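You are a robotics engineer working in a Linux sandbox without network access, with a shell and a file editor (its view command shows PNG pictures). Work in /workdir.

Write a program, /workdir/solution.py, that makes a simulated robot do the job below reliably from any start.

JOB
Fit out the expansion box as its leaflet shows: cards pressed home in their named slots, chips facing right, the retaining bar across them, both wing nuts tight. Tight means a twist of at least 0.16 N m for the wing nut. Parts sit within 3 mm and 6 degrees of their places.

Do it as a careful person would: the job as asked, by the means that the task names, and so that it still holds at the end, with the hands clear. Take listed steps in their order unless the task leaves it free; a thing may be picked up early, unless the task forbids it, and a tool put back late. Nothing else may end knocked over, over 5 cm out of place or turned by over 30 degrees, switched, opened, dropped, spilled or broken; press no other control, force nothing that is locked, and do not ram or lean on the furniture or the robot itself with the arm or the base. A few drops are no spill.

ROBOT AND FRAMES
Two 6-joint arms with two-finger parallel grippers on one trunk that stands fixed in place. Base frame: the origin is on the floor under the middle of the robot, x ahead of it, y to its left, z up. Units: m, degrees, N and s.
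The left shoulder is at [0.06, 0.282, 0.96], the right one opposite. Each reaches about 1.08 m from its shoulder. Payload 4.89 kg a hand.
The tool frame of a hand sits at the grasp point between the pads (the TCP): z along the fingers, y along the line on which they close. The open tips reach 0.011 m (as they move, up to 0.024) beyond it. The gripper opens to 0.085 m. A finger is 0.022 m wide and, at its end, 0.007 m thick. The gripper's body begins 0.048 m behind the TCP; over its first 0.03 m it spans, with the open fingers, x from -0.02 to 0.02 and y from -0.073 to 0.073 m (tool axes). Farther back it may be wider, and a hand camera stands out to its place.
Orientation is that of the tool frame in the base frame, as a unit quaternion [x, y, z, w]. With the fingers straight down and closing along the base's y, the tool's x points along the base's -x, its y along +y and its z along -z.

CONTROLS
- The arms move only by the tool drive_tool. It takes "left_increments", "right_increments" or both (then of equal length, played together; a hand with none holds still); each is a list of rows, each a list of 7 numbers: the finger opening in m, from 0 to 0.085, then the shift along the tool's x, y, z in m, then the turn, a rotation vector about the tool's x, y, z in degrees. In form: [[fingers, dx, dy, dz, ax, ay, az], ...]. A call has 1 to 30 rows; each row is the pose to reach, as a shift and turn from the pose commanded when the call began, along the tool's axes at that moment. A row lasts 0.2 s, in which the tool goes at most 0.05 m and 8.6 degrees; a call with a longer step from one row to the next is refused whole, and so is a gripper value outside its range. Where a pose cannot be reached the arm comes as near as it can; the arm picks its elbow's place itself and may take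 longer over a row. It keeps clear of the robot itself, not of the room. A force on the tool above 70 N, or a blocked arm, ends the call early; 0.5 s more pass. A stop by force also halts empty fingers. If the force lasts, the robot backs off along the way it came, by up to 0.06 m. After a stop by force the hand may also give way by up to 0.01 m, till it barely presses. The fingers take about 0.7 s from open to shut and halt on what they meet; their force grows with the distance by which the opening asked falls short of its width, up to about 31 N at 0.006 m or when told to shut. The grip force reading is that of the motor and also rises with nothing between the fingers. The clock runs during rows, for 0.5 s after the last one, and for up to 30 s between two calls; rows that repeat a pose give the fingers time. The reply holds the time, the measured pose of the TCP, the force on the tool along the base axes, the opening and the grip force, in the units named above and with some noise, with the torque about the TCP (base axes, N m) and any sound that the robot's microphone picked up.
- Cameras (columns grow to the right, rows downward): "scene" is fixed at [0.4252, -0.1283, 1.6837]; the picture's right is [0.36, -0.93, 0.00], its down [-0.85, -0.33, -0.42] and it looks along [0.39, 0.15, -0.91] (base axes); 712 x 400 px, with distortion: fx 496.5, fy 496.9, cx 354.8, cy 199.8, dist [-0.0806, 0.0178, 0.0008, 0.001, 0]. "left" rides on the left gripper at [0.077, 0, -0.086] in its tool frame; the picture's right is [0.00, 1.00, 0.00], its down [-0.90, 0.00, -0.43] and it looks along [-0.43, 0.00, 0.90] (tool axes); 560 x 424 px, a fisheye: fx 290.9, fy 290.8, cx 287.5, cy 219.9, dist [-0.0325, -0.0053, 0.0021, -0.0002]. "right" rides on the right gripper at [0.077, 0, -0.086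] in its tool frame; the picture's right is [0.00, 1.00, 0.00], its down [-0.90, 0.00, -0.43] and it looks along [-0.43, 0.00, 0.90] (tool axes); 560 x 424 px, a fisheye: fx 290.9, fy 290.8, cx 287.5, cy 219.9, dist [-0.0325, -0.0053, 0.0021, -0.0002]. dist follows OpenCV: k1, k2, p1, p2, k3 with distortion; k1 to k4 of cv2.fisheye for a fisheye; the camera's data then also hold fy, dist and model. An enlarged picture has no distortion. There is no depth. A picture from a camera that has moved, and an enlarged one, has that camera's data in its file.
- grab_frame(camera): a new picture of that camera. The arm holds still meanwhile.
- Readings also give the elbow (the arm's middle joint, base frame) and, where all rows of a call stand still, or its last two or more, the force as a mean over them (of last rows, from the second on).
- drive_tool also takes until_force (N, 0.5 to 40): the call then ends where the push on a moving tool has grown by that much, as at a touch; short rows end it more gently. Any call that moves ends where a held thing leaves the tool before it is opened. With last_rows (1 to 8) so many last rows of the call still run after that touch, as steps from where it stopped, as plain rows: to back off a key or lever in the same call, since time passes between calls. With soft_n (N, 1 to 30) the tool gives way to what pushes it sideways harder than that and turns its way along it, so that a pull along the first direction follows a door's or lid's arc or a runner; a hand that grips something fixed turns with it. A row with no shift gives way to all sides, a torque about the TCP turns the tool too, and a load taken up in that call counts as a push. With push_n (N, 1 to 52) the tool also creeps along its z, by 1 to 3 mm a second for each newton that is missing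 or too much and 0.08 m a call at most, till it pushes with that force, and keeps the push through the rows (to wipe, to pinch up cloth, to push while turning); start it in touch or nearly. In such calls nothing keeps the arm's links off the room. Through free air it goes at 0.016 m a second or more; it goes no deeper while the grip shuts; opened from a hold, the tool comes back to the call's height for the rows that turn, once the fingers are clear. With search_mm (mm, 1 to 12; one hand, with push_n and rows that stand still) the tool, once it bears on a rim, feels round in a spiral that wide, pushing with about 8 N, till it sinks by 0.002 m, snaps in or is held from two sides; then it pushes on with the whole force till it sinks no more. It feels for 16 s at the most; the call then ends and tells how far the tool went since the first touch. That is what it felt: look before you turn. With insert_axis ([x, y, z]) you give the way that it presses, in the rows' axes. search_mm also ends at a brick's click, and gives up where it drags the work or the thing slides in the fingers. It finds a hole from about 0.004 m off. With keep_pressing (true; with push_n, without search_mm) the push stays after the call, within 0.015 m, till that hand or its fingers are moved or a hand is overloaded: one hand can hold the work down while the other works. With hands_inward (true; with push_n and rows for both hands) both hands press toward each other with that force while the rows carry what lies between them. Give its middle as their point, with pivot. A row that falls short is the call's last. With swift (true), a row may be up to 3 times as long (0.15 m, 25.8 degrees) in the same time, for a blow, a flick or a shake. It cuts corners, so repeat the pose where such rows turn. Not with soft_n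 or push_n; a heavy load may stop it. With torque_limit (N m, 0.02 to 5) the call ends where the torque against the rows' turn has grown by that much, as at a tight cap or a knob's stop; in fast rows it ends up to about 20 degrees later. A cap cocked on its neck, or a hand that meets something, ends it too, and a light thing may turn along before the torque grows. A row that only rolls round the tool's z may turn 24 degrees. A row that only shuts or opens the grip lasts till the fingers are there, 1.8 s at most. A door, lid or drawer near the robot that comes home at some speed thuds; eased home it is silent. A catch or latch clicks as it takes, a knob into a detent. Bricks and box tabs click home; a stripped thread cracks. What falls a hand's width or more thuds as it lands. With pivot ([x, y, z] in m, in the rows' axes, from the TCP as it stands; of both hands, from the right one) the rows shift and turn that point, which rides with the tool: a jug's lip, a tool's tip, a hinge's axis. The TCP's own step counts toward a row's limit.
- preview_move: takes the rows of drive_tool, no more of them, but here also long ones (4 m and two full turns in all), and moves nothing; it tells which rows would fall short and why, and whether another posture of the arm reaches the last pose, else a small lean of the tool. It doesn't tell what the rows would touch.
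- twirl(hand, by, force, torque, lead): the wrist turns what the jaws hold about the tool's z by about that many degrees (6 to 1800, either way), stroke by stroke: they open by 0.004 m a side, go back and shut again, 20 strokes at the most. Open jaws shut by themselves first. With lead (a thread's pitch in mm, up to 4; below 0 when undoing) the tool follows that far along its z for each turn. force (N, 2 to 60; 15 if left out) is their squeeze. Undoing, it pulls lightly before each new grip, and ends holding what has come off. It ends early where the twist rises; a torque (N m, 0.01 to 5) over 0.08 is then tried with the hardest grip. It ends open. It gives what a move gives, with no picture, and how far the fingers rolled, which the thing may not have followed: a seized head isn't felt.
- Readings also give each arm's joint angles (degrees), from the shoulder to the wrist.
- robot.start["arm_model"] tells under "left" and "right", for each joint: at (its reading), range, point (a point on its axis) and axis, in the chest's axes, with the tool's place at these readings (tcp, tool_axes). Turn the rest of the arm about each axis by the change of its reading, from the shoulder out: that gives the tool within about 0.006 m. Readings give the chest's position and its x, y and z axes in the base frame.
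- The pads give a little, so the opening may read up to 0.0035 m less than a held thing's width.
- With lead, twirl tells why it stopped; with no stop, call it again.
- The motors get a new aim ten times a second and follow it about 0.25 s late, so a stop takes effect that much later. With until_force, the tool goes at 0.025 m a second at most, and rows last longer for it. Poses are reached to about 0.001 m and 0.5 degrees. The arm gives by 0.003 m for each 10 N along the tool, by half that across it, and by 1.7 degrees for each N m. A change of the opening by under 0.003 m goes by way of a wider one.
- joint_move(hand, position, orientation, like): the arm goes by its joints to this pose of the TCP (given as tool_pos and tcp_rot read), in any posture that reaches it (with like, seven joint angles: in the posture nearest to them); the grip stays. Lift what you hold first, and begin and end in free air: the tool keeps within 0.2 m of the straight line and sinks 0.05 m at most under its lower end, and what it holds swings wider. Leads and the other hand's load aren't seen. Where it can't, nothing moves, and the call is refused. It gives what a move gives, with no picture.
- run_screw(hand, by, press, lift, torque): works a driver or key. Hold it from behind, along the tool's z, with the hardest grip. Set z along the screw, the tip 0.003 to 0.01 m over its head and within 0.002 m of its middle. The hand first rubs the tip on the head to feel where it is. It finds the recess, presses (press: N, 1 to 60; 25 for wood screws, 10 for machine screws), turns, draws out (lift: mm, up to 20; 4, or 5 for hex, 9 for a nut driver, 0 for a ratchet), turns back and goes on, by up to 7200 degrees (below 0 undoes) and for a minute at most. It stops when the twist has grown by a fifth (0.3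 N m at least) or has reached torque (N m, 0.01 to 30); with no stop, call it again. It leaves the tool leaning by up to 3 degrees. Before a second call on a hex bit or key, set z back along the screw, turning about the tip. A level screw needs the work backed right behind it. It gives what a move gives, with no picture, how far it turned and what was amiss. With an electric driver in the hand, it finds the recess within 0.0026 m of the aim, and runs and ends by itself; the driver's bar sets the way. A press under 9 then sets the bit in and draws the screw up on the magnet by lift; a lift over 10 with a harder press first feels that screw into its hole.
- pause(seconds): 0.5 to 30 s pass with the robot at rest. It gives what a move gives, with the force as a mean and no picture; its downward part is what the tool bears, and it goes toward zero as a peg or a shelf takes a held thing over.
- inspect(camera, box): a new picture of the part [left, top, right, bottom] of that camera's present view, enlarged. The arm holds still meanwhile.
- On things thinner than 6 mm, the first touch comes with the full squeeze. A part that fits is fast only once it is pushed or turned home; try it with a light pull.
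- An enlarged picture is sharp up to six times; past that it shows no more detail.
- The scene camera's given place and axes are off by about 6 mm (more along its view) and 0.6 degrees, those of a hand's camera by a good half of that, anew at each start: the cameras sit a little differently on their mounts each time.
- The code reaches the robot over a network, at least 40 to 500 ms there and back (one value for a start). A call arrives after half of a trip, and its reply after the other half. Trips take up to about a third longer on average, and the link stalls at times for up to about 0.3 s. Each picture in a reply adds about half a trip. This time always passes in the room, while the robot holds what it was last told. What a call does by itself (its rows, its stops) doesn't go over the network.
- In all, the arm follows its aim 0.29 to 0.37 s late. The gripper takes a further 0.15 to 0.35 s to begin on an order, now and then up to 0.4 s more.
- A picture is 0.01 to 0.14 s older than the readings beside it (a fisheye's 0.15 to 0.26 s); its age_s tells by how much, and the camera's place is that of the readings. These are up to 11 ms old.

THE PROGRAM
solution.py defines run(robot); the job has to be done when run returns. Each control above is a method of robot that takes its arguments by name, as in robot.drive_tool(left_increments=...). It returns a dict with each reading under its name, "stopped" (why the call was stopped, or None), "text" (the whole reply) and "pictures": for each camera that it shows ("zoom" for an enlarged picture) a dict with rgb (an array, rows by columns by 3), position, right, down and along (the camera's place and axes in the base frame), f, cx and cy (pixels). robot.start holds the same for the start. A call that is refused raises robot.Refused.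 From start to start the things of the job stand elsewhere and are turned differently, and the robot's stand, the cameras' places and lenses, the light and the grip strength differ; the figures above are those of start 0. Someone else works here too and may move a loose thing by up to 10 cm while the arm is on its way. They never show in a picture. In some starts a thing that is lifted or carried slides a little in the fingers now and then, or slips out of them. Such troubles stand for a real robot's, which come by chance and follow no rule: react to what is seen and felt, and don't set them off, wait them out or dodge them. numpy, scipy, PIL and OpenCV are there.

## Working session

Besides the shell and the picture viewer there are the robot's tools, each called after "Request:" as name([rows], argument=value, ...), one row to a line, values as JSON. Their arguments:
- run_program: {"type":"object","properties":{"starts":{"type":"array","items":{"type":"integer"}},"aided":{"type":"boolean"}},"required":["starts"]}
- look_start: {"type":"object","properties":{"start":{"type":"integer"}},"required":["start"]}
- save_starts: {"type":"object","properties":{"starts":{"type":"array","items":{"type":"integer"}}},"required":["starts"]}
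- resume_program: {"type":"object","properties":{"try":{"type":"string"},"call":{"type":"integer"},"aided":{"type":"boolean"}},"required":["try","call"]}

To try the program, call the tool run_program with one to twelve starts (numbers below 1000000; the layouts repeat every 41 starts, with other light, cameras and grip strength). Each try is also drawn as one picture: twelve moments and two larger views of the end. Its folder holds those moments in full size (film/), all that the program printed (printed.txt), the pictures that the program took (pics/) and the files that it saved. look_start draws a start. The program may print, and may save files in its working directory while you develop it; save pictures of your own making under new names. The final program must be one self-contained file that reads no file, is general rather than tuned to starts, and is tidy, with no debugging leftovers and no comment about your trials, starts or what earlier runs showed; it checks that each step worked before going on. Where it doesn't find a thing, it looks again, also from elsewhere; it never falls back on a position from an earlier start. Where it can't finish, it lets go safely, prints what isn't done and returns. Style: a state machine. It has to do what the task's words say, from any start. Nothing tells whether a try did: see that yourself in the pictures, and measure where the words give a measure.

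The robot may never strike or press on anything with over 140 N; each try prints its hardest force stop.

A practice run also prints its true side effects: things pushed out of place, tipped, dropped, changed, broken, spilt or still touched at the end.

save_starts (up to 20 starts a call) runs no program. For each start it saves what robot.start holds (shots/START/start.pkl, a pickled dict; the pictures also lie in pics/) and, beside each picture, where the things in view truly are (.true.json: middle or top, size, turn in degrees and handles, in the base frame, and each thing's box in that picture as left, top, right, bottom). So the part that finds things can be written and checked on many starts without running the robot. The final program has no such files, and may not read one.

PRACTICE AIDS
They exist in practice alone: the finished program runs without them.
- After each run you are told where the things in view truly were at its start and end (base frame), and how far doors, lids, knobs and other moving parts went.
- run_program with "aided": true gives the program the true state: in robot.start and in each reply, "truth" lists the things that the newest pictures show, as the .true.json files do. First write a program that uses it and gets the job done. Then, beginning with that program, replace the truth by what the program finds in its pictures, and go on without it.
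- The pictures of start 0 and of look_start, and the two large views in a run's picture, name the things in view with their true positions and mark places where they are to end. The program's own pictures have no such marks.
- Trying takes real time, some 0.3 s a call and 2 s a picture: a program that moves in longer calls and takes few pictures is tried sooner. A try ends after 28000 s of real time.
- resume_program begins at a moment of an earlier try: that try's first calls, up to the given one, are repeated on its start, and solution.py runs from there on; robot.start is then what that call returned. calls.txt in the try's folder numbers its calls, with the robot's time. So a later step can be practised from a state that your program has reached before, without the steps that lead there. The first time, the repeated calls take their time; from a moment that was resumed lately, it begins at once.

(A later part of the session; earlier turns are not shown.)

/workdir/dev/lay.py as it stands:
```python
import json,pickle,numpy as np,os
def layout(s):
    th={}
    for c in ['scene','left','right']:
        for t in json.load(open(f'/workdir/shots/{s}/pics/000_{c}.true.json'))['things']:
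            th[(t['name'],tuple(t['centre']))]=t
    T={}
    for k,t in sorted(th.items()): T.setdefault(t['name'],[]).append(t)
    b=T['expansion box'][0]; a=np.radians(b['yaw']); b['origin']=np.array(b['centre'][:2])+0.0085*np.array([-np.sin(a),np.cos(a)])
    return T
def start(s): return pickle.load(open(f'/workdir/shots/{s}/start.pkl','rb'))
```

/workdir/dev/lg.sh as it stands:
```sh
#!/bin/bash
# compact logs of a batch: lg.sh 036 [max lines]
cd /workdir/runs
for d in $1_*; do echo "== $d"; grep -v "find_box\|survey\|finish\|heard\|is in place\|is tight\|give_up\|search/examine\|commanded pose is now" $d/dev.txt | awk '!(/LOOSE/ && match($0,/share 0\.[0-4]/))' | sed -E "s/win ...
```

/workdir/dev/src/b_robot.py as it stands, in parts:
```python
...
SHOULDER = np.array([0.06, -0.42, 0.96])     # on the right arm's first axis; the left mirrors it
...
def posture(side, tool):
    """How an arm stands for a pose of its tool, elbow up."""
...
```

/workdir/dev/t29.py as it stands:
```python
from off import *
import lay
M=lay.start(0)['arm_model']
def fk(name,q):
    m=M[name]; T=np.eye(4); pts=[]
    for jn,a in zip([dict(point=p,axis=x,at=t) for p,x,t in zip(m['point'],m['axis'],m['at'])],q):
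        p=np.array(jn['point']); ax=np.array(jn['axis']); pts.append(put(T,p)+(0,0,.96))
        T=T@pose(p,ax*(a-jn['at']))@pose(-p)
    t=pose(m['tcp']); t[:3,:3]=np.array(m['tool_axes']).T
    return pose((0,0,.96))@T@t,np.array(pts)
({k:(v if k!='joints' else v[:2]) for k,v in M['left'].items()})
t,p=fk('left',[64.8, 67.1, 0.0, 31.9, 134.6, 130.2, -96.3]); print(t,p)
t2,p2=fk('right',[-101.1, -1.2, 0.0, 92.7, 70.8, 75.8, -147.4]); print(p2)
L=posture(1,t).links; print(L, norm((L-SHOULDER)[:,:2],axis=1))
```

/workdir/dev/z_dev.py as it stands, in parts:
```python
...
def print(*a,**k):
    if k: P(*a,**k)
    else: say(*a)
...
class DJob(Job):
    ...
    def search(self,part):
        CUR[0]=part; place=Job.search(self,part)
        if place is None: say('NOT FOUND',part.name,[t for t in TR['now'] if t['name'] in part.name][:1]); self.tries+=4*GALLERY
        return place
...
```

Request:
run_program(starts=[15,17,12,21,9,22,28,4], aided=true)

```text
start 15: the program ran to its end; ended at 1305 s after 720 calls; force stops 0; side effects: xb printer on the floor; xb printer was dropped, not set down; xb disk was dropped, not set down; xb video was dropped, not set down; picture: runs/039_start15/film.png
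truly, at the start (base frame, m): expansion box middle [0.476, -0.495, 0.8], turned -42.0 degrees; retaining bar middle [0.582, -0.377, 0.759], turned -75.0 degrees; memory card middle [0.273, -0.639, 0.788], turned -130.0 degrees; video card middle [0.345, -0.555, 0.788], turned 50.0 degrees; sound card middle [0.25, -0.667, 0.788], turned -130.0 degrees; disk card middle [0.32, -0.584, 0.788], turned -130.0 degrees; printer card middle [0.298, -0.61, 0.788], turned 50.0 degrees; wing nut middle [0.703, -0.282, 0.748], turned -88.0 degrees; wing nut middle [0.812, -0.325, 0.748], turned 119.0 degrees; stick shaft middle [-0.075, -0.993, 0.788], turned -135.0 degrees; gate plate middle [-0.103, -0.964, 0.761], turned -135.0 degrees; parts rest middle [-0.091, -0.977, 0.749], turned -135.0 degrees; card holder middle [0.297, -0.611, 0.752], turned -130.0 degrees; folded club t-shirt middle [0.721, 0.11, 0.771], turned -134.0 degrees
truly, at the end (base frame, m): expansion box middle [0.475, -0.495, 0.8], turned -42.0 degrees; retaining bar middle [0.582, -0.377, 0.759], turned -75.0 degrees; memory card middle [0.427, -0.441, 0.801], turned -41.0 degrees; video card middle [0.346, -0.509, 0.791], turned 49.0 degrees; sound card middle [0.481, -0.489, 0.802], turned -42.0 degrees; disk card middle [0.508, -0.513, 0.801], turned -42.0 degrees; printer card middle [0.806, -0.329, 0.004], turned 57.0 degrees; wing nut middle [0.703, -0.282, 0.748], turned -88.0 degrees; wing nut middle [0.812, -0.325, 0.748], turned 119.0 degrees; bar rest middle [0.582, -0.377, 0.747], turned -165.0 degrees; card holder middle [0.298, -0.61, 0.752], turned -131.0 degrees; expansion box leaflet middle [0.582, -0.672, 0.889], turned -136.0 degrees
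25 troubles; left: ['printer card'] [1305.2, 720] 140 views 1350s real

start 17: the program ran to its end; ended at 631 s after 329 calls; force stops 0; side effects: xb video is still touched; picture: runs/039_start17/film.png
truly, at the start (base frame, m): expansion box middle [0.494, -0.524, 0.8], turned -127.0 degrees; retaining bar middle [0.649, -0.354, 0.759], turned -42.0 degrees; memory card middle [0.251, -0.693, 0.788], turned -125.0 degrees; video card middle [0.314, -0.603, 0.788], turned 55.0 degrees; sound card middle [0.23, -0.722, 0.788], turned -125.0 degrees; disk card middle [0.292, -0.634, 0.788], turned -125.0 degrees; printer card middle [0.273, -0.662, 0.788], turned 55.0 degrees; wing nut middle [0.742, -0.206, 0.748], turned -49.0 degrees; wing nut middle [0.779, -0.3, 0.748], turned -116.0 degrees; stick shaft middle [-0.075, -0.993, 0.788], turned -135.0 degrees; card holder middle [0.272, -0.663, 0.752], turned -125.0 degrees; gate plate middle [-0.103, -0.964, 0.761], turned -135.0 degrees; parts rest middle [-0.091, -0.977, 0.749], turned -135.0 degrees; folded club t-shirt middle [0.721, 0.11, 0.771], turned -134.0 degrees; bar rest middle [0.649, -0.354, 0.747], turned -132.0 degrees; folded club t-shirt middle [0.726, 0.11, 0.75], turned -136.0 degrees
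truly, at the end (base frame, m): expansion box middle [0.494, -0.524, 0.8], turned -127.0 degrees; retaining bar middle [0.649, -0.354, 0.759], turned -42.0 degrees; memory card middle [0.545, -0.472, 0.802], turned -127.0 degrees; video card middle [0.286, -0.564, 0.907], turned -123.0 degrees; sound card middle [0.23, -0.722, 0.788], turned -125.0 degrees; disk card middle [0.292, -0.634, 0.788], turned -125.0 degrees; printer card middle [0.273, -0.662, 0.788], turned 55.0 degrees; wing nut middle [0.742, -0.206, 0.748], turned -49.0 degrees; card holder middle [0.272, -0.663, 0.752], turned -125.0 degrees; expansion box leaflet middle [0.579, -0.676, 0.889], turned -134.0 degrees; bar rest middle [0.649, -0.354, 0.747], turned -132.0 degrees
12 troubles; left: ['video card', 'sound card', 'disk card', 'printer card'] [630.7, 329] 75 views 712s real

start 12: the program ran to its end; ended at 1134 s after 678 calls; force stops 0; side effects: xb video was dropped, not set down; xb sound was dropped, not set down; xb disk was dropped, not set down; xb printer was dropped, not set down; picture: runs/039_start12/film.png
truly, at the start (base frame, m): expansion box middle [0.858, -0.084, 0.8], turned -101.0 degrees; retaining bar middle [0.858, 0.107, 0.759], turned -11.0 degrees; memory card middle [0.813, -0.406, 0.788], turned -99.0 degrees; video card middle [0.829, -0.297, 0.788], turned 81.0 degrees; sound card middle [0.807, -0.442, 0.788], turned -99.0 degrees; disk card middle [0.824, -0.335, 0.788], turned -99.0 degrees; printer card middle [0.819, -0.368, 0.788], turned 81.0 degrees; wing nut middle [0.837, 0.265, 0.748], turned -65.0 degrees; wing nut middle [0.889, 0.182, 0.748], turned 58.0 degrees; bar rest middle [0.858, 0.107, 0.747], turned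 -101.0 degrees; card holder middle [0.818, -0.37, 0.752], turned -99.0 degrees; expansion box leaflet middle [1.041, -0.066, 0.889], turned -89.0 degrees
truly, at the end (base frame, m): expansion box middle [0.858, -0.084, 0.8], turned -101.0 degrees; retaining bar middle [0.858, 0.107, 0.759], turned -11.0 degrees; memory card middle [0.88, -0.015, 0.801], turned -101.0 degrees; video card middle [0.873, -0.05, 0.802], turned -101.0 degrees; sound card middle [0.866, -0.086, 0.801], turned -101.0 degrees; disk card middle [0.859, -0.121, 0.801], turned -101.0 degrees; printer card middle [0.852, -0.156, 0.801], turned -101.0 degrees; wing nut middle [0.837, 0.265, 0.748], turned -65.0 degrees; wing nut middle [0.889, 0.182, 0.748], turned 58.0 degrees; folded club t-shirt middle [0.582, 0.538, 0.771], turned -89.0 degrees; folded club t-shirt middle [0.585, 0.542, 0.75], turned -91.0 degrees
10 troubles; left: [] [1133.7, 678] 144 views 1175s real

start 21: the program ran to its end; ended at 1212 s after 686 calls; force stops 0; side effects: xb printer was dropped, not set down; xb video was dropped, not set down; xb disk was dropped, not set down; xb memory was dropped, not set down; picture: runs/039_start21/film.png
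truly, at the start (base frame, m): expansion box middle [0.735, -0.055, 0.8], turned -74.0 degrees; retaining bar middle [0.739, 0.129, 0.759], turned 9.0 degrees; memory card middle [0.737, -0.349, 0.788], turned -80.0 degrees; video card middle [0.718, -0.24, 0.788], turned 100.0 degrees; sound card middle [0.744, -0.384, 0.788], turned -80.0 degrees; disk card middle [0.725, -0.278, 0.788], turned -80.0 degrees; printer card middle [0.731, -0.311, 0.788], turned 100.0 degrees; wing nut middle [0.639, 0.255, 0.748], turned 124.0 degrees; wing nut middle [0.791, 0.234, 0.748], turned 101.0 degrees; bar rest middle [0.739, 0.129, 0.747], turned -81.0 degrees; card holder middle [0.731, -0.312, 0.752], turned -80.0 degrees; microswitch middle [0.533, -0.689, 0.745], turned 70.0 degrees; expansion box leaflet middle [0.938, -0.045, 0.889], turned -89.0 degrees
truly, at the end (base frame, m): expansion box middle [0.735, -0.055, 0.8], turned -73.0 degrees; retaining bar middle [0.739, 0.129, 0.759], turned 9.0 degrees; memory card middle [0.723, 0.016, 0.802], turned -73.0 degrees; video card middle [0.733, -0.018, 0.801], turned -73.0 degrees; sound card middle [0.744, -0.053, 0.802], turned -73.0 degrees; disk card middle [0.754, -0.087, 0.801], turned -73.0 degrees; printer card middle [0.764, -0.121, 0.802], turned -73.0 degrees; wing nut middle [0.639, 0.255, 0.748], turned 124.0 degrees; wing nut middle [0.791, 0.234, 0.748], turned 101.0 degrees; folded club t-shirt middle [0.482, 0.588, 0.771], turned -89.0 degrees; folded club t-shirt middle [0.485, 0.592, 0.75], turned -91.0 degrees; card holder middle [0.731, -0.312, 0.752], turned -80.0 degrees
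10 troubles; left: [] [1211.7, 686] 132 views 1262s real

start 9: the program ran to its end; ended at 1422 s after 695 calls; force stops 0; side effects: xb printer on the floor; xb video was dropped, not set down; xb memory was dropped, not set down; xb printer was dropped, not set down; xb sound was dropped, not set down; xb disk was dropped, not set down; picture: runs/039_start9/film.png
truly, at the start (base frame, m): expansion box middle [0.763, -0.102, 0.8], turned -82.0 degrees; retaining bar middle [0.826, 0.115, 0.759], turned -4.0 degrees; memory card middle [0.823, -0.433, 0.788], turned -88.0 degrees; video card middle [0.818, -0.322, 0.788], turned 92.0 degrees; sound card middle [0.825, -0.469, 0.788], turned -88.0 degrees; disk card middle [0.82, -0.361, 0.788], turned -88.0 degrees; printer card middle [0.822, -0.394, 0.788], turned 92.0 degrees; wing nut middle [0.867, 0.186, 0.748], turned -161.0 degrees; wing nut middle [0.942, 0.244, 0.748], turned -115.0 degrees; card holder middle [0.822, -0.395, 0.752], turned -88.0 degrees; bar rest middle [0.826, 0.115, 0.747], turned -94.0 degrees; expansion box leaflet middle [0.984, -0.153, 0.889], turned -93.0 degrees; microswitch middle [0.583, -0.74, 0.745], turned 70.0 degrees
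truly, at the end (base frame, m): expansion box middle [0.763, -0.102, 0.8], turned -82.0 degrees; retaining bar middle [0.826, 0.115, 0.759], turned -4.0 degrees; memory card middle [0.761, -0.03, 0.802], turned -82.0 degrees; video card middle [0.766, -0.065, 0.801], turned -82.0 degrees; sound card middle [0.771, -0.101, 0.801], turned -82.0 degrees; disk card middle [0.777, -0.137, 0.801], turned -82.0 degrees; printer card middle [0.436, 0.721, 0.005], turned 22.0 degrees; wing nut middle [0.867, 0.186, 0.748], turned -161.0 degrees; wing nut middle [0.942, 0.244, 0.748], turned -115.0 degrees; bar rest middle [0.826, 0.115, 0.747], turned -94.0 degrees; folded club t-shirt middle [0.532, 0.538, 0.771], turned -89.0 degrees; folded club t-shirt middle [0.535, 0.542, 0.75], turned -91.0 degrees; microswitch middle [0.583, -0.74, 0.745], turned 70.0 degrees
9 troubles; left: ['printer card'] [1421.8, 695] 143 views 1361s real

start 22: the program ran to its end; ended at 1117 s after 516 calls; force stops 0; side effects: xb memory on the floor; picture: runs/039_start22/film.png
truly, at the start (base frame, m): expansion box middle [0.495, 0.485, 0.8], turned -51.0 degrees; retaining bar middle [0.35, 0.622, 0.759], turned 72.0 degrees; memory card middle [0.686, 0.249, 0.788], turned -64.0 degrees; video card middle [0.638, 0.348, 0.788], turned 116.0 degrees; sound card middle [0.702, 0.216, 0.788], turned -64.0 degrees; disk card middle [0.655, 0.314, 0.788], turned -64.0 degrees; printer card middle [0.669, 0.283, 0.788], turned 116.0 degrees; wing nut middle [0.237, 0.739, 0.748], turned -142.0 degrees; wing nut middle [0.366, 0.786, 0.748], turned -30.0 degrees; bar rest middle [0.35, 0.622, 0.747], turned -18.0 degrees; expansion box leaflet middle [0.643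, 0.604, 0.889], turned -48.0 degrees; microswitch middle [0.794, -0.111, 0.745], turned 115.0 degrees; card holder middle [0.67, 0.282, 0.752], turned -64.0 degrees
truly, at the end (base frame, m): expansion box middle [0.495, 0.485, 0.8], turned -51.0 degrees; retaining bar middle [0.35, 0.622, 0.759], turned 72.0 degrees; memory card middle [0.209, 0.2, 0.004], turned -145.0 degrees; video card middle [0.632, 0.346, 0.788], turned 115.0 degrees; sound card middle [0.701, 0.216, 0.788], turned -65.0 degrees; disk card middle [0.655, 0.314, 0.788], turned -65.0 degrees; printer card middle [0.669, 0.284, 0.788], turned 115.0 degrees; wing nut middle [0.237, 0.739, 0.748], turned -142.0 degrees; wing nut middle [0.366, 0.786, 0.748], turned -30.0 degrees; bar rest middle [0.35, 0.622, 0.747], turned -18.0 degrees; expansion box leaflet middle [0.643, 0.604, 0.889], turned -48.0 degrees
4 troubles; left: ['memory card', 'video card', 'sound card', 'disk card', 'printer card'] [1117.1, 516] 155 views 1456s real

start 28: the program ran to its end; ended at 1309 s after 669 calls; force stops 0; side effects: xb sound is still touched; picture: runs/039_start28/film.png
truly, at the start (base frame, m): expansion box middle [0.46, -0.527, 0.8], turned -123.0 degrees; retaining bar middle [0.588, -0.374, 0.759], turned -67.0 degrees; memory card middle [0.187, -0.723, 0.788], turned -153.0 degrees; video card middle [0.285, -0.673, 0.788], turned 27.0 degrees; sound card middle [0.155, -0.74, 0.788], turned -153.0 degrees; disk card middle [0.251, -0.691, 0.788], turned -153.0 degrees; printer card middle [0.221, -0.706, 0.788], turned 27.0 degrees; wing nut middle [0.599, -0.255, 0.748], turned -85.0 degrees; wing nut middle [0.729, -0.358, 0.748], turned -90.0 degrees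; card holder middle [0.22, -0.706, 0.752], turned -153.0 degrees; expansion box leaflet middle [0.546, -0.709, 0.889], turned -134.0 degrees; folded club t-shirt middle [0.721, 0.11, 0.771], turned -134.0 degrees
truly, at the end (base frame, m): expansion box middle [0.462, -0.528, 0.8], turned -123.0 degrees; retaining bar middle [0.588, -0.374, 0.759], turned -67.0 degrees; memory card middle [0.508, -0.472, 0.801], turned -123.0 degrees; video card middle [0.486, -0.515, 0.772], turned 146.0 degrees; sound card middle [0.156, -0.741, 0.883], turned -152.0 degrees; disk card middle [0.251, -0.691, 0.788], turned -153.0 degrees; printer card middle [0.221, -0.706, 0.788], turned 27.0 degrees; wing nut middle [0.599, -0.255, 0.748], turned -85.0 degrees; wing nut middle [0.729, -0.358, 0.748], turned -90.0 degrees; card holder middle [0.22, -0.706, 0.752], turned -153.0 degrees; microswitch middle [-0.146, -0.829, 0.745], turned 25.0 degrees; stick shaft middle [-0.075, -0.993, 0.788], turned -135.0 degrees; gate plate middle [-0.103, -0.964, 0.761], turned -135.0 degrees; parts rest middle [-0.091, -0.977, 0.749], turned -135.0 degrees; expansion box leaflet middle [0.546, -0.709, 0.889], turned -134.0 degrees; microswitch middle [-0.153, -0.91, 0.745], turned -35.0 degrees
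15 troubles; left: ['sound card', 'disk card', 'printer card'] [1308.6, 669] 136 views 1705s real

start 4: the program ran to its end; ended at 1310 s after 891 calls; force stops 0; side effects: xb printer is still touched; picture: runs/039_start4/film.png
truly, at the start (base frame, m): expansion box middle [0.734, 0.006, 0.8], turned -100.0 degrees; retaining bar middle [0.752, 0.205, 0.759], turned -3.0 degrees; memory card middle [0.732, -0.295, 0.788], turned -92.0 degrees; video card middle [0.736, -0.185, 0.788], turned 88.0 degrees; sound card middle [0.731, -0.331, 0.788], turned -92.0 degrees; disk card middle [0.735, -0.223, 0.788], turned -92.0 degrees; printer card middle [0.734, -0.257, 0.788], turned 88.0 degrees; wing nut middle [0.668, 0.376, 0.748], turned -56.0 degrees; wing nut middle [0.821, 0.28, 0.748], turned -69.0 degrees; bar rest middle [0.752, 0.205, 0.747], turned -93.0 degrees; card holder middle [0.734, -0.258, 0.752], turned -92.0 degrees
truly, at the end (base frame, m): expansion box middle [0.75, 0.003, 0.8], turned -106.0 degrees; retaining bar middle [0.752, 0.205, 0.759], turned -3.0 degrees; memory card middle [0.778, 0.07, 0.802], turned -106.0 degrees; video card middle [0.765, 0.006, 0.773], turned 148.0 degrees; sound card middle [0.747, -0.05, 0.789], turned 40.0 degrees; disk card middle [0.73, -0.066, 0.829], turned -116.0 degrees; printer card middle [0.675, -0.159, 0.856], turned -32.0 degrees; wing nut middle [0.668, 0.376, 0.748], turned -56.0 degrees; wing nut middle [0.821, 0.28, 0.748], turned -69.0 degrees; card holder middle [0.734, -0.258, 0.752], turned -92.0 degrees; expansion box leaflet middle [0.933, -0.04, 0.889], turned -91.0 degrees; bar rest middle [0.752, 0.205, 0.747], turned -93.0 degrees; folded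 club t-shirt middle [0.482, 0.638, 0.771], turned -89.0 degrees; folded club t-shirt middle [0.485, 0.642, 0.75], turned -91.0 degrees
46 troubles; left: ['printer card'] [1309.9, 891] 259 views 1470s real
```

```bash
cd /workdir/dev; for s in 15 17; do cd ../runs; mkdir -p /tmp/x; cd ../dev; done; ./lg.sh 039 200 > /tmp/l.txt; awk '/^== 039_start(15|17)$/{p=1;print;next} /^==/{p=0} p' /tmp/l.txt | grep -v "^[0-9]*s fit" | cut -c1-130 | head -150
```

```text
== 039_start15
159s T carry DROPPED on purpose
174s LOOSE fit24 v32-34 memory card share 1.03 err [ 0.1 -0.7 -0.6] yaw 0.0 tilt 59.1/59 23s
174s grasp memory card right firm w12 at [ -0.0 -10.0 -25.3] lean 30 cost 0.10 world lean 54 1s
213s T carry DROPPED on purpose
238s LOOSE fit35 v40-42 memory card share 0.93 err [ 0.2 -0.1 1.0] yaw -0.3 tilt 14.0/14 43s
238s grasp memory card right firm w12 at [ 0.0 1.2 -21.9] lean 5 cost 0.30 world lean 9 4s
334s T carry DROPPED on purpose
350s LOOSE fit52 v54-56 video card share 1.00 err [ 0.3 -0.6 0.2] yaw -0.3 tilt 55.7/56 18s
350s grasp video card left mk w4 at [ 0.0 39.7 -30.0] lean 0 cost 0.33 world lean 56 60s
397s left hand out of reach, approached as far as the arm can: row 8 (row 8: the arm would meet the other arm; short by 0.01 m and
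397s T pick the left arm: a move fell short
402s grasp video card left mk w4 at [ 0.0 39.7 -30.0] lean 0 cost 0.33 world lean 56 1s
413s left hand out of reach, approached as far as the arm can: row 8 (row 8: the arm would meet the other arm; short by 0.009 m an
413s T pick the left arm: a move fell short
417s grasp video card left mk w4 at [ 0.0 39.7 -30.0] lean 0 cost 0.33 world lean 56 2s
429s left hand out of reach, approached as far as the arm can: row 8 (row 8: the arm would meet the other arm; short by 0.008 m an
429s T pick the left arm: a move fell short
433s grasp video card left mk w4 at [ 0.0 39.7 -30.0] lean 0 cost 0.33 world lean 56 2s
445s left hand out of reach, approached as far as the arm can: row 8 (row 8: the arm would meet the other arm; short by 0.007 m an
445s T pick the left arm: a move fell short
449s grasp video card left mk w4 at [ 0.0 39.7 -30.0] lean 0 cost 0.33 world lean 56 2s
461s left hand out of reach, approached as far as the arm can: row 8 (row 8: the arm would meet the other arm; short by 0.009 m an
461s T pick the left arm: a move fell short
465s grasp video card left mk w4 at [ 0.0 39.7 -30.0] lean 0 cost 0.33 world lean 56 2s
477s left hand out of reach, approached as far as the arm can: row 8 (row 8: the arm would meet the other arm; short by 0.009 m an
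477s T pick the left arm: a move fell short
482s grasp video card left mk w4 at [ 0.0 39.7 -30.0] lean 0 cost 0.33 world lean 56 1s
494s left hand out of reach, approached as far as the arm can: row 8 (row 8: the arm would meet the other arm; short by 0.009 m an
494s T pick the left arm: a move fell short
498s grasp video card left mk w4 at [ 0.0 39.7 -30.0] lean 0 cost 0.33 world lean 56 2s
510s left hand out of reach, approached as far as the arm can: row 8 (row 8: the arm would meet the other arm; short by 0.01 m and
510s T pick the left arm: a move fell short
514s grasp video card left mk w4 at [ 0.0 39.7 -30.0] lean 0 cost 0.33 world lean 56 3s
526s left hand out of reach, approached as far as the arm can: row 8 (row 8: the arm would meet the other arm; short by 0.008 m an
526s T pick the left arm: a move fell short
530s grasp video card left mk w4 at [ 0.0 39.7 -30.0] lean 0 cost 0.33 world lean 56 1s
542s left hand out of reach, approached as far as the arm can: row 8 (row 8: the arm would meet the other arm; short by 0.009 m an
542s T pick the left arm: a move fell short
546s grasp video card left mk w4 at [ 0.0 39.7 -30.0] lean 0 cost 0.33 world lean 56 2s
559s left hand out of reach, approached as far as the arm can: row 8 (row 8: the arm would meet the other arm; short by 0.011 m an
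559s T pick the left arm: a move fell short
563s grasp video card left mk w4 at [ 0.0 39.7 -30.0] lean 0 cost 0.33 world lean 56 2s
575s left hand out of reach, approached as far as the arm can: row 8 (row 8: the arm would meet the other arm; short by 0.009 m an
575s T pick the left arm: a move fell short
579s SKIPPED video card
606s T carry DROPPED on purpose
616s grasp sound card right firm w12 at [ 0.0 2.2 -32.9] lean 5 cost 0.00 world lean 4 0s
637s T carry DROPPED on purpose
670s T carry DROPPED on purpose
685s LOOSE fit67 v91-93 disk card share 1.03 err [-0.3 -0.2 0.0] yaw 0.5 tilt 22.0/22 24s
685s grasp disk card right mk w12 at [ -0.0 -33.3 -6.3] lean 15 cost 0.82 world lean 26 5s
715s meeting [ 474.0 -509.1 994.8] tilt 30 mk w4 at [ -0.0 -26.4 -53.4] lean 75 cost 0.27 gap 18 10s
755s meeting [ 474.0 -509.1 994.8] tilt 30 firm w12 at [ -0.0 -5.2 -27.3] lean 15 cost 0.10 gap 18 5s
798s T carry DROPPED on purpose
823s LOOSE fit80 v102-104 disk card share 0.98 err [ 0.7 -0.0 0.3] yaw 0.1 tilt 72.3/72 25s
823s grasp disk card right mk w4 at [ 2.3 40.2 -18.1] lean 119 cost 1.36 world lean 64 14s
862s meeting [ 491.8 -349.4 908.2] tilt 163 mk w4 at [ 0.0 20.0 -54.1] lean 150 cost 0.21 gap 18 5s
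883s meeting [ 494.0 -352.1 908.9] tilt 163 mk w4 at [ 0.0 20.0 -54.1] lean 150 cost 0.21 gap 18 7s
902s meeting [ 496.2 -350.6 907.0] tilt 167 mk w4 at [ 0.0 20.0 -54.1] lean 150 cost 0.21 gap 18 11s
940s meeting [ 466.4 -529.5 955.7] tilt 90 firm w12 at [ 0.0 10.0 -25.3] lean 30 cost 0.10 gap 18 5s
1072s T carry DROPPED on purpose
1087s LOOSE fit101 v121-123 printer card share 0.98 err [ 0.4 0.0 -0.2] yaw -66.6 tilt 90.1/90 21s
1087s grasp printer card right mk w56 at [ -0.5 -10.0 -90.7] lean 75 cost 1.37 world lean 15 1s
1121s meeting [ 440.2 -482.3 934.8] tilt 104 mk w4 at [ -0.0 -33.0 -29.5] lean 90 cost 0.29 gap 18 27s
1170s meeting [ 484.8 -367.6 994.2] tilt 45 firm w12 at [ 0.0 0.0 -28.0] lean 0 cost 0.10 gap 18 2s
1211s T carry DROPPED on purpose
1229s LOOSE fit112 v129-131 printer card share 0.98 err [-460.2 -180.2 786.7] yaw -7.7 tilt 56.4/86 16s
1229s grasp printer card left mk w4 at [ 0.0 39.7 -30.0] lean 0 cost 0.33 world lean 56 1s
1257s left hand out of reach, approached as far as the arm can: row 8 (row 8: the arm would meet the other arm; short by 0.011 m a
1257s T pick the left arm: a move fell short
1261s grasp printer card left mk w4 at [ 0.0 39.7 -30.0] lean 0 cost 0.33 world lean 56 1s
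1273s left hand out of reach, approached as far as the arm can: row 8 (row 8: the arm would meet the other arm; short by 0.008 m a
1273s T pick the left arm: a move fell short
1277s grasp printer card left mk w4 at [ 0.0 39.7 -30.0] lean 0 cost 0.33 world lean 56 1s
1289s left hand out of reach, approached as far as the arm can: row 8 (row 8: the arm would meet the other arm; short by 0.013 m a
1289s T pick the left arm: a move fell short
1293s grasp printer card left mk w4 at [ 0.0 39.7 -30.0] lean 0 cost 0.33 world lean 56 2s
1305s left hand out of reach, approached as far as the arm can: row 8 (row 8: the arm would meet the other arm; short by 0.01 m an
1305s T pick the left arm: a move fell short
== 039_start17
155s T carry DROPPED on purpose
193s T carry DROPPED on purpose
209s LOOSE fit27 v36-38 video card share 1.01 err [-0.2 -0.3 -0.7] yaw -0.4 tilt 66.2/66 37s
209s grasp video card right mk w4 at [ -0.0 -31.8 -48.0] lean 60 cost 0.28 world lean 29 40s
252s meeting [ 491.2 -404.6 951.9] tilt 105 mk w4 at [ 0.0 20.0 -54.1] lean 150 cost 0.21 gap 18 3s
284s meeting [ 490.3 -405.8 955.8] tilt 90 firm w12 at [ 0.0 10.0 -25.3] lean 30 cost 0.10 gap 18 5s
313s meeting [ 489.9 -405.4 958.9] tilt 92 firm w12 at [ 0.0 10.0 -25.3] lean 30 cost 0.10 gap 18 2s
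354s T carry DROPPED on purpose
372s LOOSE fit39 v46-48 video card share 0.98 err [-0.2 -0.4 0.3] yaw -0.5 tilt 88.1/88 25s
372s grasp video card left mk w53 at [-1.8 0.0 -8.0] lean 90 cost 0.61 world lean 2 0s
439s meeting [ 498.1 -395.5 962.1] tilt 45 firm w12 at [ -0.0 -0.0 -22.0] lean 0 cost 0.30 gap 15 6s
452s T hand_over the video card is not to be seen in the left hand
460s meeting [ 498.1 -395.5 962.1] tilt 45 firm w12 at [ -0.0 -0.0 -22.0] lean 0 cost 0.30 gap 15 5s
470s T hand_over the video card is not to be seen in the left hand
479s meeting [ 498.1 -395.5 962.1] tilt 45 firm w12 at [ -0.0 -0.0 -22.0] lean 0 cost 0.30 gap 15 5s
491s T hand_over the video card is not to be seen in the left hand
500s meeting [ 498.1 -395.5 962.1] tilt 45 firm w12 at [ -0.0 -0.0 -22.0] lean 0 cost 0.30 gap 15 3s
516s meeting [ 496.5 -397.6 957.4] tilt 50 firm w12 at [ -0.0 -0.0 -22.0] lean 0 cost 0.30 gap 14 10s
542s meeting [ 495.8 -398.6 953.4] tilt 53 firm w12 at [ 0.0 0.0 -22.0] lean 0 cost 0.30 gap 13 6s
568s meeting [ 495.2 -399.5 951.3] tilt 55 firm w12 at [ 0.0 0.0 -22.0] lean 0 cost 0.30 gap 13 4s
582s meeting [ 497.8 -402.2 949.4] tilt 57 firm w12 at [ 0.0 1.2 -21.9] lean 5 cost 0.30 gap 12 10s
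600s left hand out of reach, approached as far as the arm can: row 9 (row 9: the arm would meet the other arm; short by 0.031 m an
606s left hand out of reach, approached as far as the arm can: row 4 (row 4: the arm would meet the other arm; short by 0.033 m an
612s left hand out of reach, approached as far as the arm can: row 4 (row 4: the arm would meet the other arm; short by 0.032 m an
618s left hand out of reach, approached as far as the arm can: row 4 (row 4: the arm would meet the other arm; short by 0.029 m an
625s left hand out of reach, approached as far as the arm can: row 4 (row 4: the arm would meet the other arm; short by 0.031 m an
631s left hand out of reach, approached as far as the arm can: row 4 (row 4: the arm would meet the other arm; short by 0.029 m an
```

```bash
cd /workdir/dev; sed -n '/^372s/,/^606s/p' ../runs/039_start17/dev.txt | cut -c1-250; grep "short by" ../runs/039_start15/dev.txt | head -1; cat t29.py | head -12 > t29a.py; cat >> t29a.py <<'E'
import re
for run in sys.argv[1:]:
    seen=set()
    for l in open(f'/workdir/runs/{run}/dev.txt'):
        m=re.search(r'(\w+) hand out of reach.*\) (\[.*?\]) (\[.*?\])',l)
        if m:
            ql,qr=eval(m[2]),eval(m[3]); key=tuple(np.round(np.array(ql+qr)/15))
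            if key in seen: continue
            seen.add(key); t,p=fk('left',ql); t2,p2=fk('right',qr); L=posture(1,t).links; R=posture(-1,t2).links
            print(run,l[:5],m[1],'left tcp',t[:3,3].round(2),'z',t[:3,2].round(2),'right tcp',t2[:3,3].round(2),qr,'min to right axis',norm((L-SHOULDER)[:,:2],axis=1).round(2)[:6],'z',L[:6,2].round(2),'links gap',norm(L[:,None]-R,axis=2).min().round(2))
E
python3 t29a.py 039_start15 039_start17 039_start28
```

```text
372s c205 LOOSE fit39 v46-48 video card share 0.98 at [ 428.9 -399.7  740.0] err [-0.2 -0.4  0.3] yaw -0.5 tilt 88.1/88 25s
372s c205 grasp video card left makeshift w53 at [-1.8  0.0 -8.0] lean 90 cost 0.61 world lean 2 0s
436s c236 take True width 53.9/53.4 [ 0.2 -0.2  0.1]
439s c238 hand_over video card left
439s c238 meeting [ 498.1 -395.5  962.1] tilt 45 firm w12 at [ -0.0  -0.0 -22.0] lean 0 cost 0.30 gap 15 6s
452s c244 fit47 v57 hand_over/measure_held/measure right video card share 0.38 moved [-0.3 -0.5 -4.4] [4.5 0.1 4.7] err [20.8 23.0  6.0] yaw 6.7 tilt 45.4/6
452s c244 fit48 v57 hand_over/measure_held/measure left video card share 0.52 moved [-0.7 -0.7  0.8] [-3.1  0.8 -4.9] err [14.2 23.9 10.2] yaw -6.9 tilt 45.9/6
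452s c245 fit49 v58 hand_over/measure_held/measure right video card share 0.50 moved [ 9.0 -4.0  8.3] [  4.5 -13.1   6.0] err [4.6 5.9 2.3] yaw 6.4 tilt 32.5/6
452s c245 fit50 v58 hand_over/measure_held/measure left video card share 0.56 moved [-18.0  14.6  15.0] [5.3 3.5 6.1] err [33.7 14.4 34.2] yaw 9.5 tilt 49.0/6
452s c245 TROUBLE hand_over the video card is not to be seen in the left hand
456s c247 hand_over video card left
460s c248 meeting [ 498.1 -395.5  962.1] tilt 45 firm w12 at [ -0.0  -0.0 -22.0] lean 0 cost 0.30 gap 15 5s
470s c254 fit51 v60 hand_over/measure_held/measure right video card share 0.41 moved [-0.3  3.7 -4.2] [ 4.3 -1.9  4.3] err [23.2 19.8  5.6] yaw 6.2 tilt 43.3/6
470s c254 fit52 v60 hand_over/measure_held/measure left video card share 0.50 moved [-1.8  2.2  1.6] [-3.9  0.6 -6.0] err [16.0 22.9 12.0] yaw -8.1 tilt 45.8/6
470s c255 fit53 v61 hand_over/measure_held/measure right video card share 0.48 moved [ 8.1 13.3 17.2] [ 5.4 -1.4 -5.3] err [19.3 -3.4 14.9] yaw -6.9 tilt 43.5/6
470s c255 fit54 v61 hand_over/measure_held/measure left video card share 0.60 moved [-17.8  13.7  15.5] [9.7 1.0 7.7] err [34.5 11.6 34.0] yaw 11.3 tilt 47.3/6
470s c255 TROUBLE hand_over the video card is not to be seen in the left hand
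475s c257 hand_over video card left
479s c258 meeting [ 498.1 -395.5  962.1] tilt 45 firm w12 at [ -0.0  -0.0 -22.0] lean 0 cost 0.30 gap 15 5s
491s c265 fit55 v63 hand_over/measure_held/measure right video card share 0.41 moved [-0.4  0.3  0.1] [ 6.0 -2.5  4.2] err [19.1 18.1  8.3] yaw 5.9 tilt 43.0/6
491s c265 fit56 v63 hand_over/measure_held/measure left video card share 0.53 moved [-1.2  2.1  1.2] [-4.1  0.5 -6.6] err [15.3 22.7 11.1] yaw -8.9 tilt 45.8/6
491s c266 fit57 v64 hand_over/measure_held/measure right video card share 0.51 moved [ 7.1 -3.8  9.3] [  4.6 -14.6   5.4] err [4.2 5.3 4.1] yaw 5.9 tilt 30.9/6
491s c266 fit58 v64 hand_over/measure_held/measure left video card share 0.59 moved [ 3.8 -0.1 -8.7] [-0.3  9.9 -0.4] err [20.4 28.8  5.8] yaw -0.4 tilt 54.9/6
491s c266 TROUBLE hand_over the video card is not to be seen in the left hand
496s c268 hand_over video card left
500s c269 meeting [ 498.1 -395.5  962.1] tilt 45 firm w12 at [ -0.0  -0.0 -22.0] lean 0 cost 0.30 gap 15 3s
510s c275 fit59 v66 hand_over/measure_held/measure right video card share 0.40 moved [-0.4  2.0  0.2] [ 5.9 -2.2  4.4] err [20.7 17.3  8.3] yaw 5.7 tilt 43.4/6
510s c275 fit60 v66 hand_over/measure_held/measure left video card share 0.62 moved [ 5.0 -0.2 -3.8] [ 1.0 10.4  2.2] err [18.8 25.2  8.5] yaw 3.8 tilt 55.4/6
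510s c275 hand_over video card left
516s c276 meeting [ 496.5 -397.6  957.4] tilt 50 firm w12 at [ -0.0  -0.0 -22.0] lean 0 cost 0.30 gap 14 10s
532s c283 fit61 v68 hand_over/measure_held/measure right video card share 0.63 moved [ 2.0  0.4 -1.0] [-2.6  5.3 -3.2] err [19.2 28.8  7.4] yaw -2.6 tilt 55.6/2
532s c283 hand_over video card left
542s c285 meeting [ 495.8 -398.6  953.4] tilt 53 firm w12 at [  0.0   0.0 -22.0] lean 0 cost 0.30 gap 13 6s
557s c292 fit62 v70 hand_over/measure_held/measure right video card share 0.49 moved [ 0.5  0.0 -0.7] [-0.2  6.5  0.1] err [21.4 30.6  8.7] yaw 0.9 tilt 58.9/2
557s c292 fit63 v70 hand_over/measure_held/measure left video card share 0.74 moved [ 6.0  0.9 -2.7] [2.0 4.9 2.9] err [21.9 27.3  2.2] yaw 6.1 tilt 57.4/2
557s c292 hand_over video card left
568s c294 meeting [ 495.2 -399.5  951.3] tilt 55 firm w12 at [  0.0   0.0 -22.0] lean 0 cost 0.30 gap 13 4s
577s c300 fit64 v72 hand_over/measure_held/measure right video card share 0.53 moved [ 6.1  1.1 -1.8] [-0.2  3.5 -2.5] err [22.1 26.5 -3.7] yaw -1.5 tilt 59.1/4
577s c300 hand_over video card left
582s c301 meeting [ 497.8 -402.2  949.4] tilt 57 firm w12 at [  0.0   1.2 -21.9] lean 5 cost 0.30 gap 12 10s
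593s c307 fit65 v74 hand_over/measure_held/measure right video card share 0.55 moved [-0.9 -0.4 -0.3] [-0.2  4.9 -0.1] err [22.1 29.4 -1.3] yaw -9.8 tilt 62.1/8
593s c307 hand_over video card left
593s c307 give_up video card left
600s c309 left hand out of reach, approached as far as the arm can: row 9 (row 9: the arm would meet the other arm; short by 0.031 m and 0.0 degrees) [56.7, 68.6, 0.0, 33.2, 130.9, 38.4, 130.7] [-101.0, -0.6, 0.0, 92.0, 70.3, 76.0, -147.5]
600s c309 TROUBLE give_up the left arm: a move fell short
605s c312 give_up video card left
606s c313 left hand out of reach, approached as far as the arm can: row 4 (row 4: the arm would meet the other arm; short by 0.033 m and 0.0 degrees) [56.6, 67.9, 0.0, 34.6, 132.0, 38.6, 131.2] [-101.0, -0.6, 0.0, 92.0, 70.3, 76.0, -147.5]
397s c233 left hand out of reach, approached as far as the arm can: row 8 (row 8: the arm would meet the other arm; short by 0.01 m and 4.0 degrees) [63.7, 60.2, 0.0, 33.1, 110.0, 105.2, 43.9] [-100.3, 0.0, 0.0, 91.3, 69.5, 77.4, -151.8]
[[ 0.5659  0.2859  0.7734  0.4921]
 [ 0.5804 -0.8043 -0.1274 -0.4461]
 [ 0.5856  0.521  -0.621   0.9719]
 [ 0.      0.      0.      1.    ]] [[ 0.06    0.42    0.96  ]
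 [-0.0649  0.3612  0.96  ]
 [-0.0649  0.3612  0.96  ]
 [ 0.2204  0.0627  1.1255]
 [ 0.3852 -0.2877  1.0641]
 [ 0.2703 -0.3417  1.064 ]
 [ 0.3823 -0.428   1.0601]]
039_start15 397s  left left tcp [ 0.41 -0.44  0.95] z [ 0.36 -0.13 -0.92] right tcp [ 0.17 -0.84  1.12] [-100.3, 0.0, 0.0, 91.3, 69.5, 77.4, -151.8] min to right axis [0.28 0.26 0.24 0.24 0.31 0.37] z [1.12 1.18 1.16 1.15 1.15 1.15] links gap 0.33
039_start17 600s  left left tcp [ 0.31 -0.54  0.95] z [-0.49 -0.68 -0.54] right tcp [ 0.17 -0.85  1.12] [-101.0, -0.6, 0.0, 92.0, 70.3, 76.0, -147.5] min to right axis [0.33 0.37 0.35 0.34 0.4  0.47] z [1.05 1.08 1.06 1.03 1.03 1.03] links gap 0.47
```

```bash
cd /workdir/dev; awk '/^== 039_start(28|4)$/{p=1;print;next} /^==/{p=0} p' /tmp/l.txt | grep -v "^[0-9]*s fit" | cut -c1-130 | head -130
```

```text
== 039_start28
157s T carry DROPPED on purpose
172s LOOSE fit24 v32-34 memory card share 0.97 err [-0.2 -0.5 0.2] yaw 0.2 tilt 20.8/21 30s
172s grasp memory card right mk w53 at [ 3.1 0.0 -3.8] lean 15 cost 0.68 world lean 6 69s
222s meeting [ 435.0 -550.1 975.5] tilt 59 mk w4 at [ -0.0 -33.0 -55.5] lean 90 cost 0.29 gap 18 2s
260s meeting [ 473.8 -396.8 993.9] tilt 45 firm w12 at [ 0.0 0.0 -28.0] lean 0 cost 0.10 gap 18 5s
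303s T carry DROPPED on purpose
328s LOOSE fit37 v43-45 memory card share 0.92 err [-0.1 -0.1 -0.7] yaw 0.3 tilt 36.9/37 33s
328s grasp memory card right firm w12 at [ 0.0 2.7 -15.5] lean 20 cost 0.60 world lean 22 1s
426s T carry DROPPED on purpose
444s LOOSE fit54 v57-59 video card share 0.89 err [ 0.3 -0.5 -0.7] yaw -0.5 tilt 99.9/100 19s
444s grasp video card right mk w56 at [ 2.2 -10.0 -90.5] lean 90 cost 1.34 world lean 26 4s
480s take False width 65.6/56.0 [-0.2 0.0 -0.1]
480s T pick the video card was not gripped
498s LOOSE fit63 v62-64 video card share 0.92 err [ 0.4 0.1 -0.6] yaw 0.5 tilt 100.0/100 33s
498s NO GRASP video card
498s shove plan right from [ 435.9 -590.3 768.4] lean 0 by [58.9 34.0 0.0] 113s
582s LOOSE fit73 v69-71 video card share 0.95 err [-0.3 -0.6 -0.7] yaw 2.0 tilt 90.1/90 22s
582s NO GRASP video card
582s shove plan right from [ 464.3 -568.9 767.6] lean 0 by [ 0.0 20.0 0.0] 36s
658s LOOSE fit83 v76-78 video card share 0.95 err [ 0.2 -0.3 -0.2] yaw -6.1 tilt 89.6/90 19s
658s NO GRASP video card
658s shove plan right from [ 429.5 -540.2 767.2] lean 0 by [20.0 0.0 0.0] 57s
734s LOOSE fit93 v83-85 video card share 0.93 err [-0.1 -0.7 -0.6] yaw 0.6 tilt 90.0/90 16s
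734s NO GRASP video card
734s shove plan right from [ 464.5 -569.1 767.5] lean 0 by [ 0.0 20.0 0.0] 16s
797s LOOSE fit103 v90-92 video card share 0.87 err [-0.4 -0.6 -0.7] yaw -1.5 tilt 89.9/90 27s
797s NO GRASP video card
797s shove plan right from [ 430.1 -540.9 766.9] lean 0 by [33.0 0.0 0.0] 21s
868s LOOSE fit113 v97-99 video card share 0.90 err [ 0.2 0.3 -0.4] yaw 3.1 tilt 90.1/90 14s
868s NO GRASP video card
868s shove plan right from [ 464.3 -569.4 767.9] lean 0 by [ 0.0 20.0 0.0] 27s
940s LOOSE fit123 v104-106 video card share 0.95 err [ 0.2 -0.4 -0.8] yaw -2.3 tilt 89.8/90 12s
940s NO GRASP video card
940s shove plan right from [ 429.7 -540.8 766.8] lean 0 by [20.0 0.0 0.0] 37s
1014s LOOSE fit133 v111-113 video card share 0.94 err [ 0.4 -0.7 -0.7] yaw 0.3 tilt 89.9/90 17s
1014s NO GRASP video card
1014s shove plan right from [ 464.4 -569.4 767.4] lean 0 by [ 0.0 20.0 0.0] 24s
1088s LOOSE fit143 v118-120 video card share 0.95 err [ 0.3 -0.4 -0.6] yaw 1.1 tilt 90.0/90 11s
1088s NO GRASP video card
1088s shove plan right from [ 429.9 -540.8 767.1] lean 0 by [20.0 0.0 0.0] 20s
1164s LOOSE fit153 v125-127 video card share 0.95 err [ 0.2 -0.5 -0.3] yaw 4.5 tilt 90.2/90 12s
1164s NO GRASP video card
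1164s shove plan right from [ 465.1 -569.1 768.0] lean 0 by [ 0.0 20.0 0.0] 15s
1239s LOOSE fit163 v132-134 video card share 0.96 err [-0.0 -0.5 -0.6] yaw 1.5 tilt 90.0/90 14s
1239s NO GRASP video card
1239s shove plan right from [ 430.6 -540.9 767.1] lean 0 by [20.0 0.0 0.0] 31s
1287s SKIPPED video card
== 039_start4
181s T carry DROPPED on purpose
197s LOOSE fit30 v38-40 memory card share 1.01 err [ 0.6 -0.3 -0.1] yaw -0.2 tilt 46.8/47 41s
197s grasp memory card left firm w12 at [ -0.0 -3.6 -21.5] lean 15 cost 0.30 world lean 37 4s
240s T carry DROPPED on purpose
277s T carry DROPPED on purpose
294s LOOSE fit42 v47-49 video card share 0.99 err [-0.3 -0.9 -0.2] yaw 0.8 tilt 88.4/88 15s
294s grasp video card right mk w53 at [-1.8 0.0 -8.0] lean 90 cost 1.31 world lean 6 32s
342s take False width 59.1/53.4 [ 0.1 0.1 -0.3]
342s T pick the video card was not gripped
366s LOOSE fit53 v55-57 video card share 1.00 err [-0.4 -1.1 -0.1] yaw -0.2 tilt 88.3/88 28s
366s grasp video card right mk w53 at [-1.8 0.0 -8.0] lean 90 cost 1.31 world lean 6 1s
399s T pick the video card slipped out of the right hand
418s T take_stock the box is not to be seen
433s T take_stock the box is not to be seen
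448s T take_stock the box is not to be seen
463s T take_stock the box is not to be seen
479s T take_stock the box is not to be seen
496s T take_stock the box is not to be seen
512s T take_stock the box is not to be seen
529s T take_stock the box is not to be seen
545s T take_stock the box is not to be seen
561s T take_stock the box is not to be seen
565s SKIPPED video card
582s T carry DROPPED on purpose
596s LOOSE fit93 v111-113 sound card share 1.02 err [ 0.3 -0.5 0.4] yaw -7.1 tilt 88.4/88 29s
596s grasp sound card right mk w53 at [-1.8 0.0 -8.0] lean 90 cost 0.61 world lean 2 1s
632s take False width 66.0/53.4 [-0.0 -0.1 -0.1]
632s T pick the sound card was not gripped
649s LOOSE fit102 v116-118 sound card share 1.01 err [-0.0 -0.6 -0.0] yaw -3.1 tilt 88.7/88 25s
649s grasp sound card right mk w53 at [-1.8 0.0 -8.0] lean 90 cost 0.61 world lean 1 0s
682s T pick the sound card slipped out of the right hand
702s LOOSE fit111 v121-123 sound card share 1.02 err [-0.4 -0.7 0.3] yaw -7.4 tilt 88.6/88 22s
702s grasp sound card right mk w53 at [-1.8 0.0 -8.0] lean 90 cost 0.61 world lean 1 1s
730s meeting [729.3 31.7 962.2] tilt 45 firm w12 at [ 0.0 0.0 -22.0] lean 0 cost 0.30 gap 15 6s
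774s T carry DROPPED on purpose
787s T take_stock the box is not to be seen
802s T take_stock the box is not to be seen
818s T take_stock the box is not to be seen
834s T take_stock the box is not to be seen
849s T take_stock the box is not to be seen
865s T take_stock the box is not to be seen
881s T take_stock the box is not to be seen
897s T take_stock the box is not to be seen
912s T take_stock the box is not to be seen
927s T take_stock the box is not to be seen
943s T take_stock the box is not to be seen
959s T take_stock the box is not to be seen
963s SKIPPED sound card
990s T carry DROPPED on purpose
1006s LOOSE fit158 v189-191 disk card share 0.91 err [-0.1 -0.7 -0.5] yaw -0.1 tilt 49.5/49 11s
1006s grasp disk card left firm w12 at [ 0.0 12.5 -29.7] lean 30 cost 0.00 world lean 46 0s
1045s T carry DROPPED on purpose
1058s T take_stock the box is not to be seen
1073s T take_stock the box is not to be seen
1088s T take_stock the box is not to be seen
1102s T take_stock the box is not to be seen
1118s T take_stock the box is not to be seen
1134s T take_stock the box is not to be seen
1149s T take_stock the box is not to be seen
1166s T take_stock the box is not to be seen
1182s T take_stock the box is not to be seen
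1198s T take_stock the box is not to be seen
1215s T take_stock the box is not to be seen
1232s T take_stock the box is not to be seen
1236s SKIPPED disk card
1263s T carry DROPPED on purpose
1278s LOOSE fit204 v255-257 printer card share 0.98 err [-0.2 -0.5 0.2] yaw 0.1 tilt 114.5/114 10s
1278s grasp printer card right mk w56 at [ 1.1 -10.0 -80.9] lean 120 cost 1.30 world lean 6 0s
```

```bash
cd /workdir/dev; sed -n '/^294s/,/^433s/p' ../runs/039_start4/dev.txt | cut -c1-220; cat mv.py; grep -n "^ *\(1[6-9][0-9]\|20[0-9]\) " ../runs/039_start4/calls.txt | head -0; awk '$1>=168 && $1<=200' ../runs/039_start4/calls.txt | cut -c1-200 | head -5
```

```text
294s c190 LOOSE fit42 v47-49 video card share 0.99 at [745.6  14.2 763.4] err [-0.3 -0.9 -0.2] yaw 0.8 tilt 88.4/88 15s
294s c190 grasp video card right makeshift w53 at [-1.8  0.0 -8.0] lean 90 cost 1.31 world lean 6 32s
342s c204 take False width 59.1/53.4 [ 0.1  0.1 -0.3]
342s c204 TROUBLE pick the video card was not gripped
352s c214 fit45 v53 search/seen_in_box/read_card right video card share 0.15 moved [ 1.2 -4.6 -6.9] [-4.9 -1.5 -0.1] err [-7.9 27.8 42.6] yaw -74.4 tilt 5.1/88
366s c226 LOOSE fit53 v55-57 video card share 1.00 at [745.8  11.7 761.2] err [-0.4 -1.1 -0.1] yaw -0.2 tilt 88.3/88 28s
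366s c226 grasp video card right makeshift w53 at [-1.8  0.0 -8.0] lean 90 cost 1.31 world lean 6 1s
396s c238 take True width 54.1/53.4 [ 0.2 -0.2  0.3]
399s c240 stopped: stopped in row 3 (right hand): the held thing left the tool; the commanded pose is now the measured one
399s c240 TROUBLE pick the video card slipped out of the right hand
409s c247 fit55 v59 search/seen_in_box/measure_box right expansion box share 0.20 moved [-0.6 12.7  0.0] [ 0.0  0.0 -3.0] err [-3.4  1.4 -0.2] yaw 2.7 tilt 0.0/0
412s c251 fit56 v61 search/seen_in_box/measure_box right expansion box share 0.22 moved [-0.2  6.9  0.0] [0.0 0.0 2.6] err [70.8 86.7 -0.2] yaw 89.9 tilt 0.0/0
418s c255 fit57 v63 search/seen_in_box/measure_box right expansion box share 0.21 moved [ 4.1 -3.8  0.0] [ 0.0  0.0 -4.1] err [84.8 70.4 -0.2] yaw 80.5 tilt 0.0/0
418s c255 TROUBLE take_stock the box is not to be seen
424s c260 fit58 v64 search/seen_in_box/measure_box right expansion box share 0.22 moved [-0.6 13.3  0.0] [ 0.0  0.0 -3.3] err [-2.8  1.4 -0.2] yaw 2.4 tilt 0.0/0
428s c264 fit59 v66 search/seen_in_box/measure_box right expansion box share 0.19 moved [ 0.3  6.3 -0.0] [0.0 0.0 1.8] err [71.1 87.2 -0.2] yaw 89.6 tilt 0.0/0
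433s c268 fit60 v68 search/seen_in_box/measure_box right expansion box share 0.20 moved [ 0.0  0.2 -0.0] [ 0.0  0.0 -0.2] err [79.7 73.6 -0.2] yaw 84.2 tilt 0.0/0
"mv.py RUN:v12 RUN:f30 ... : views from several runs"
from off import *
ims=[]; sc=float(os.environ.get('S',.7)); cache_={}
for arg in sys.argv[1:]:
    run,a=arg.split(':')
    if run not in cache_: cache_.clear(); cache_[run]=load(run)
    L,F=cache_[run]
    if a[0]=='v': e=L[int(a[1:])]; ims.append(draw(mk(e),(),sc,arg))
    else:
        f=F[int(a[1:])]; v=mk(L[f['views'][-1]]); v.arm.mount=f['mount']; m=model_of(f['name'],f.get('loose'))
        ims.append(draw(v,put(f['place'],visible(v,m,f['place'],f['blockers'])[:,0]),sc,f"{arg} {f['share']:.2f}"))
sheet(ims,int(os.environ.get('C',3)))
168 263.6 s drive_tool
169 264.6 s pause
170 265.7 s drive_tool
171 268.4 s drive_tool
172 269.6 s drive_tool
```

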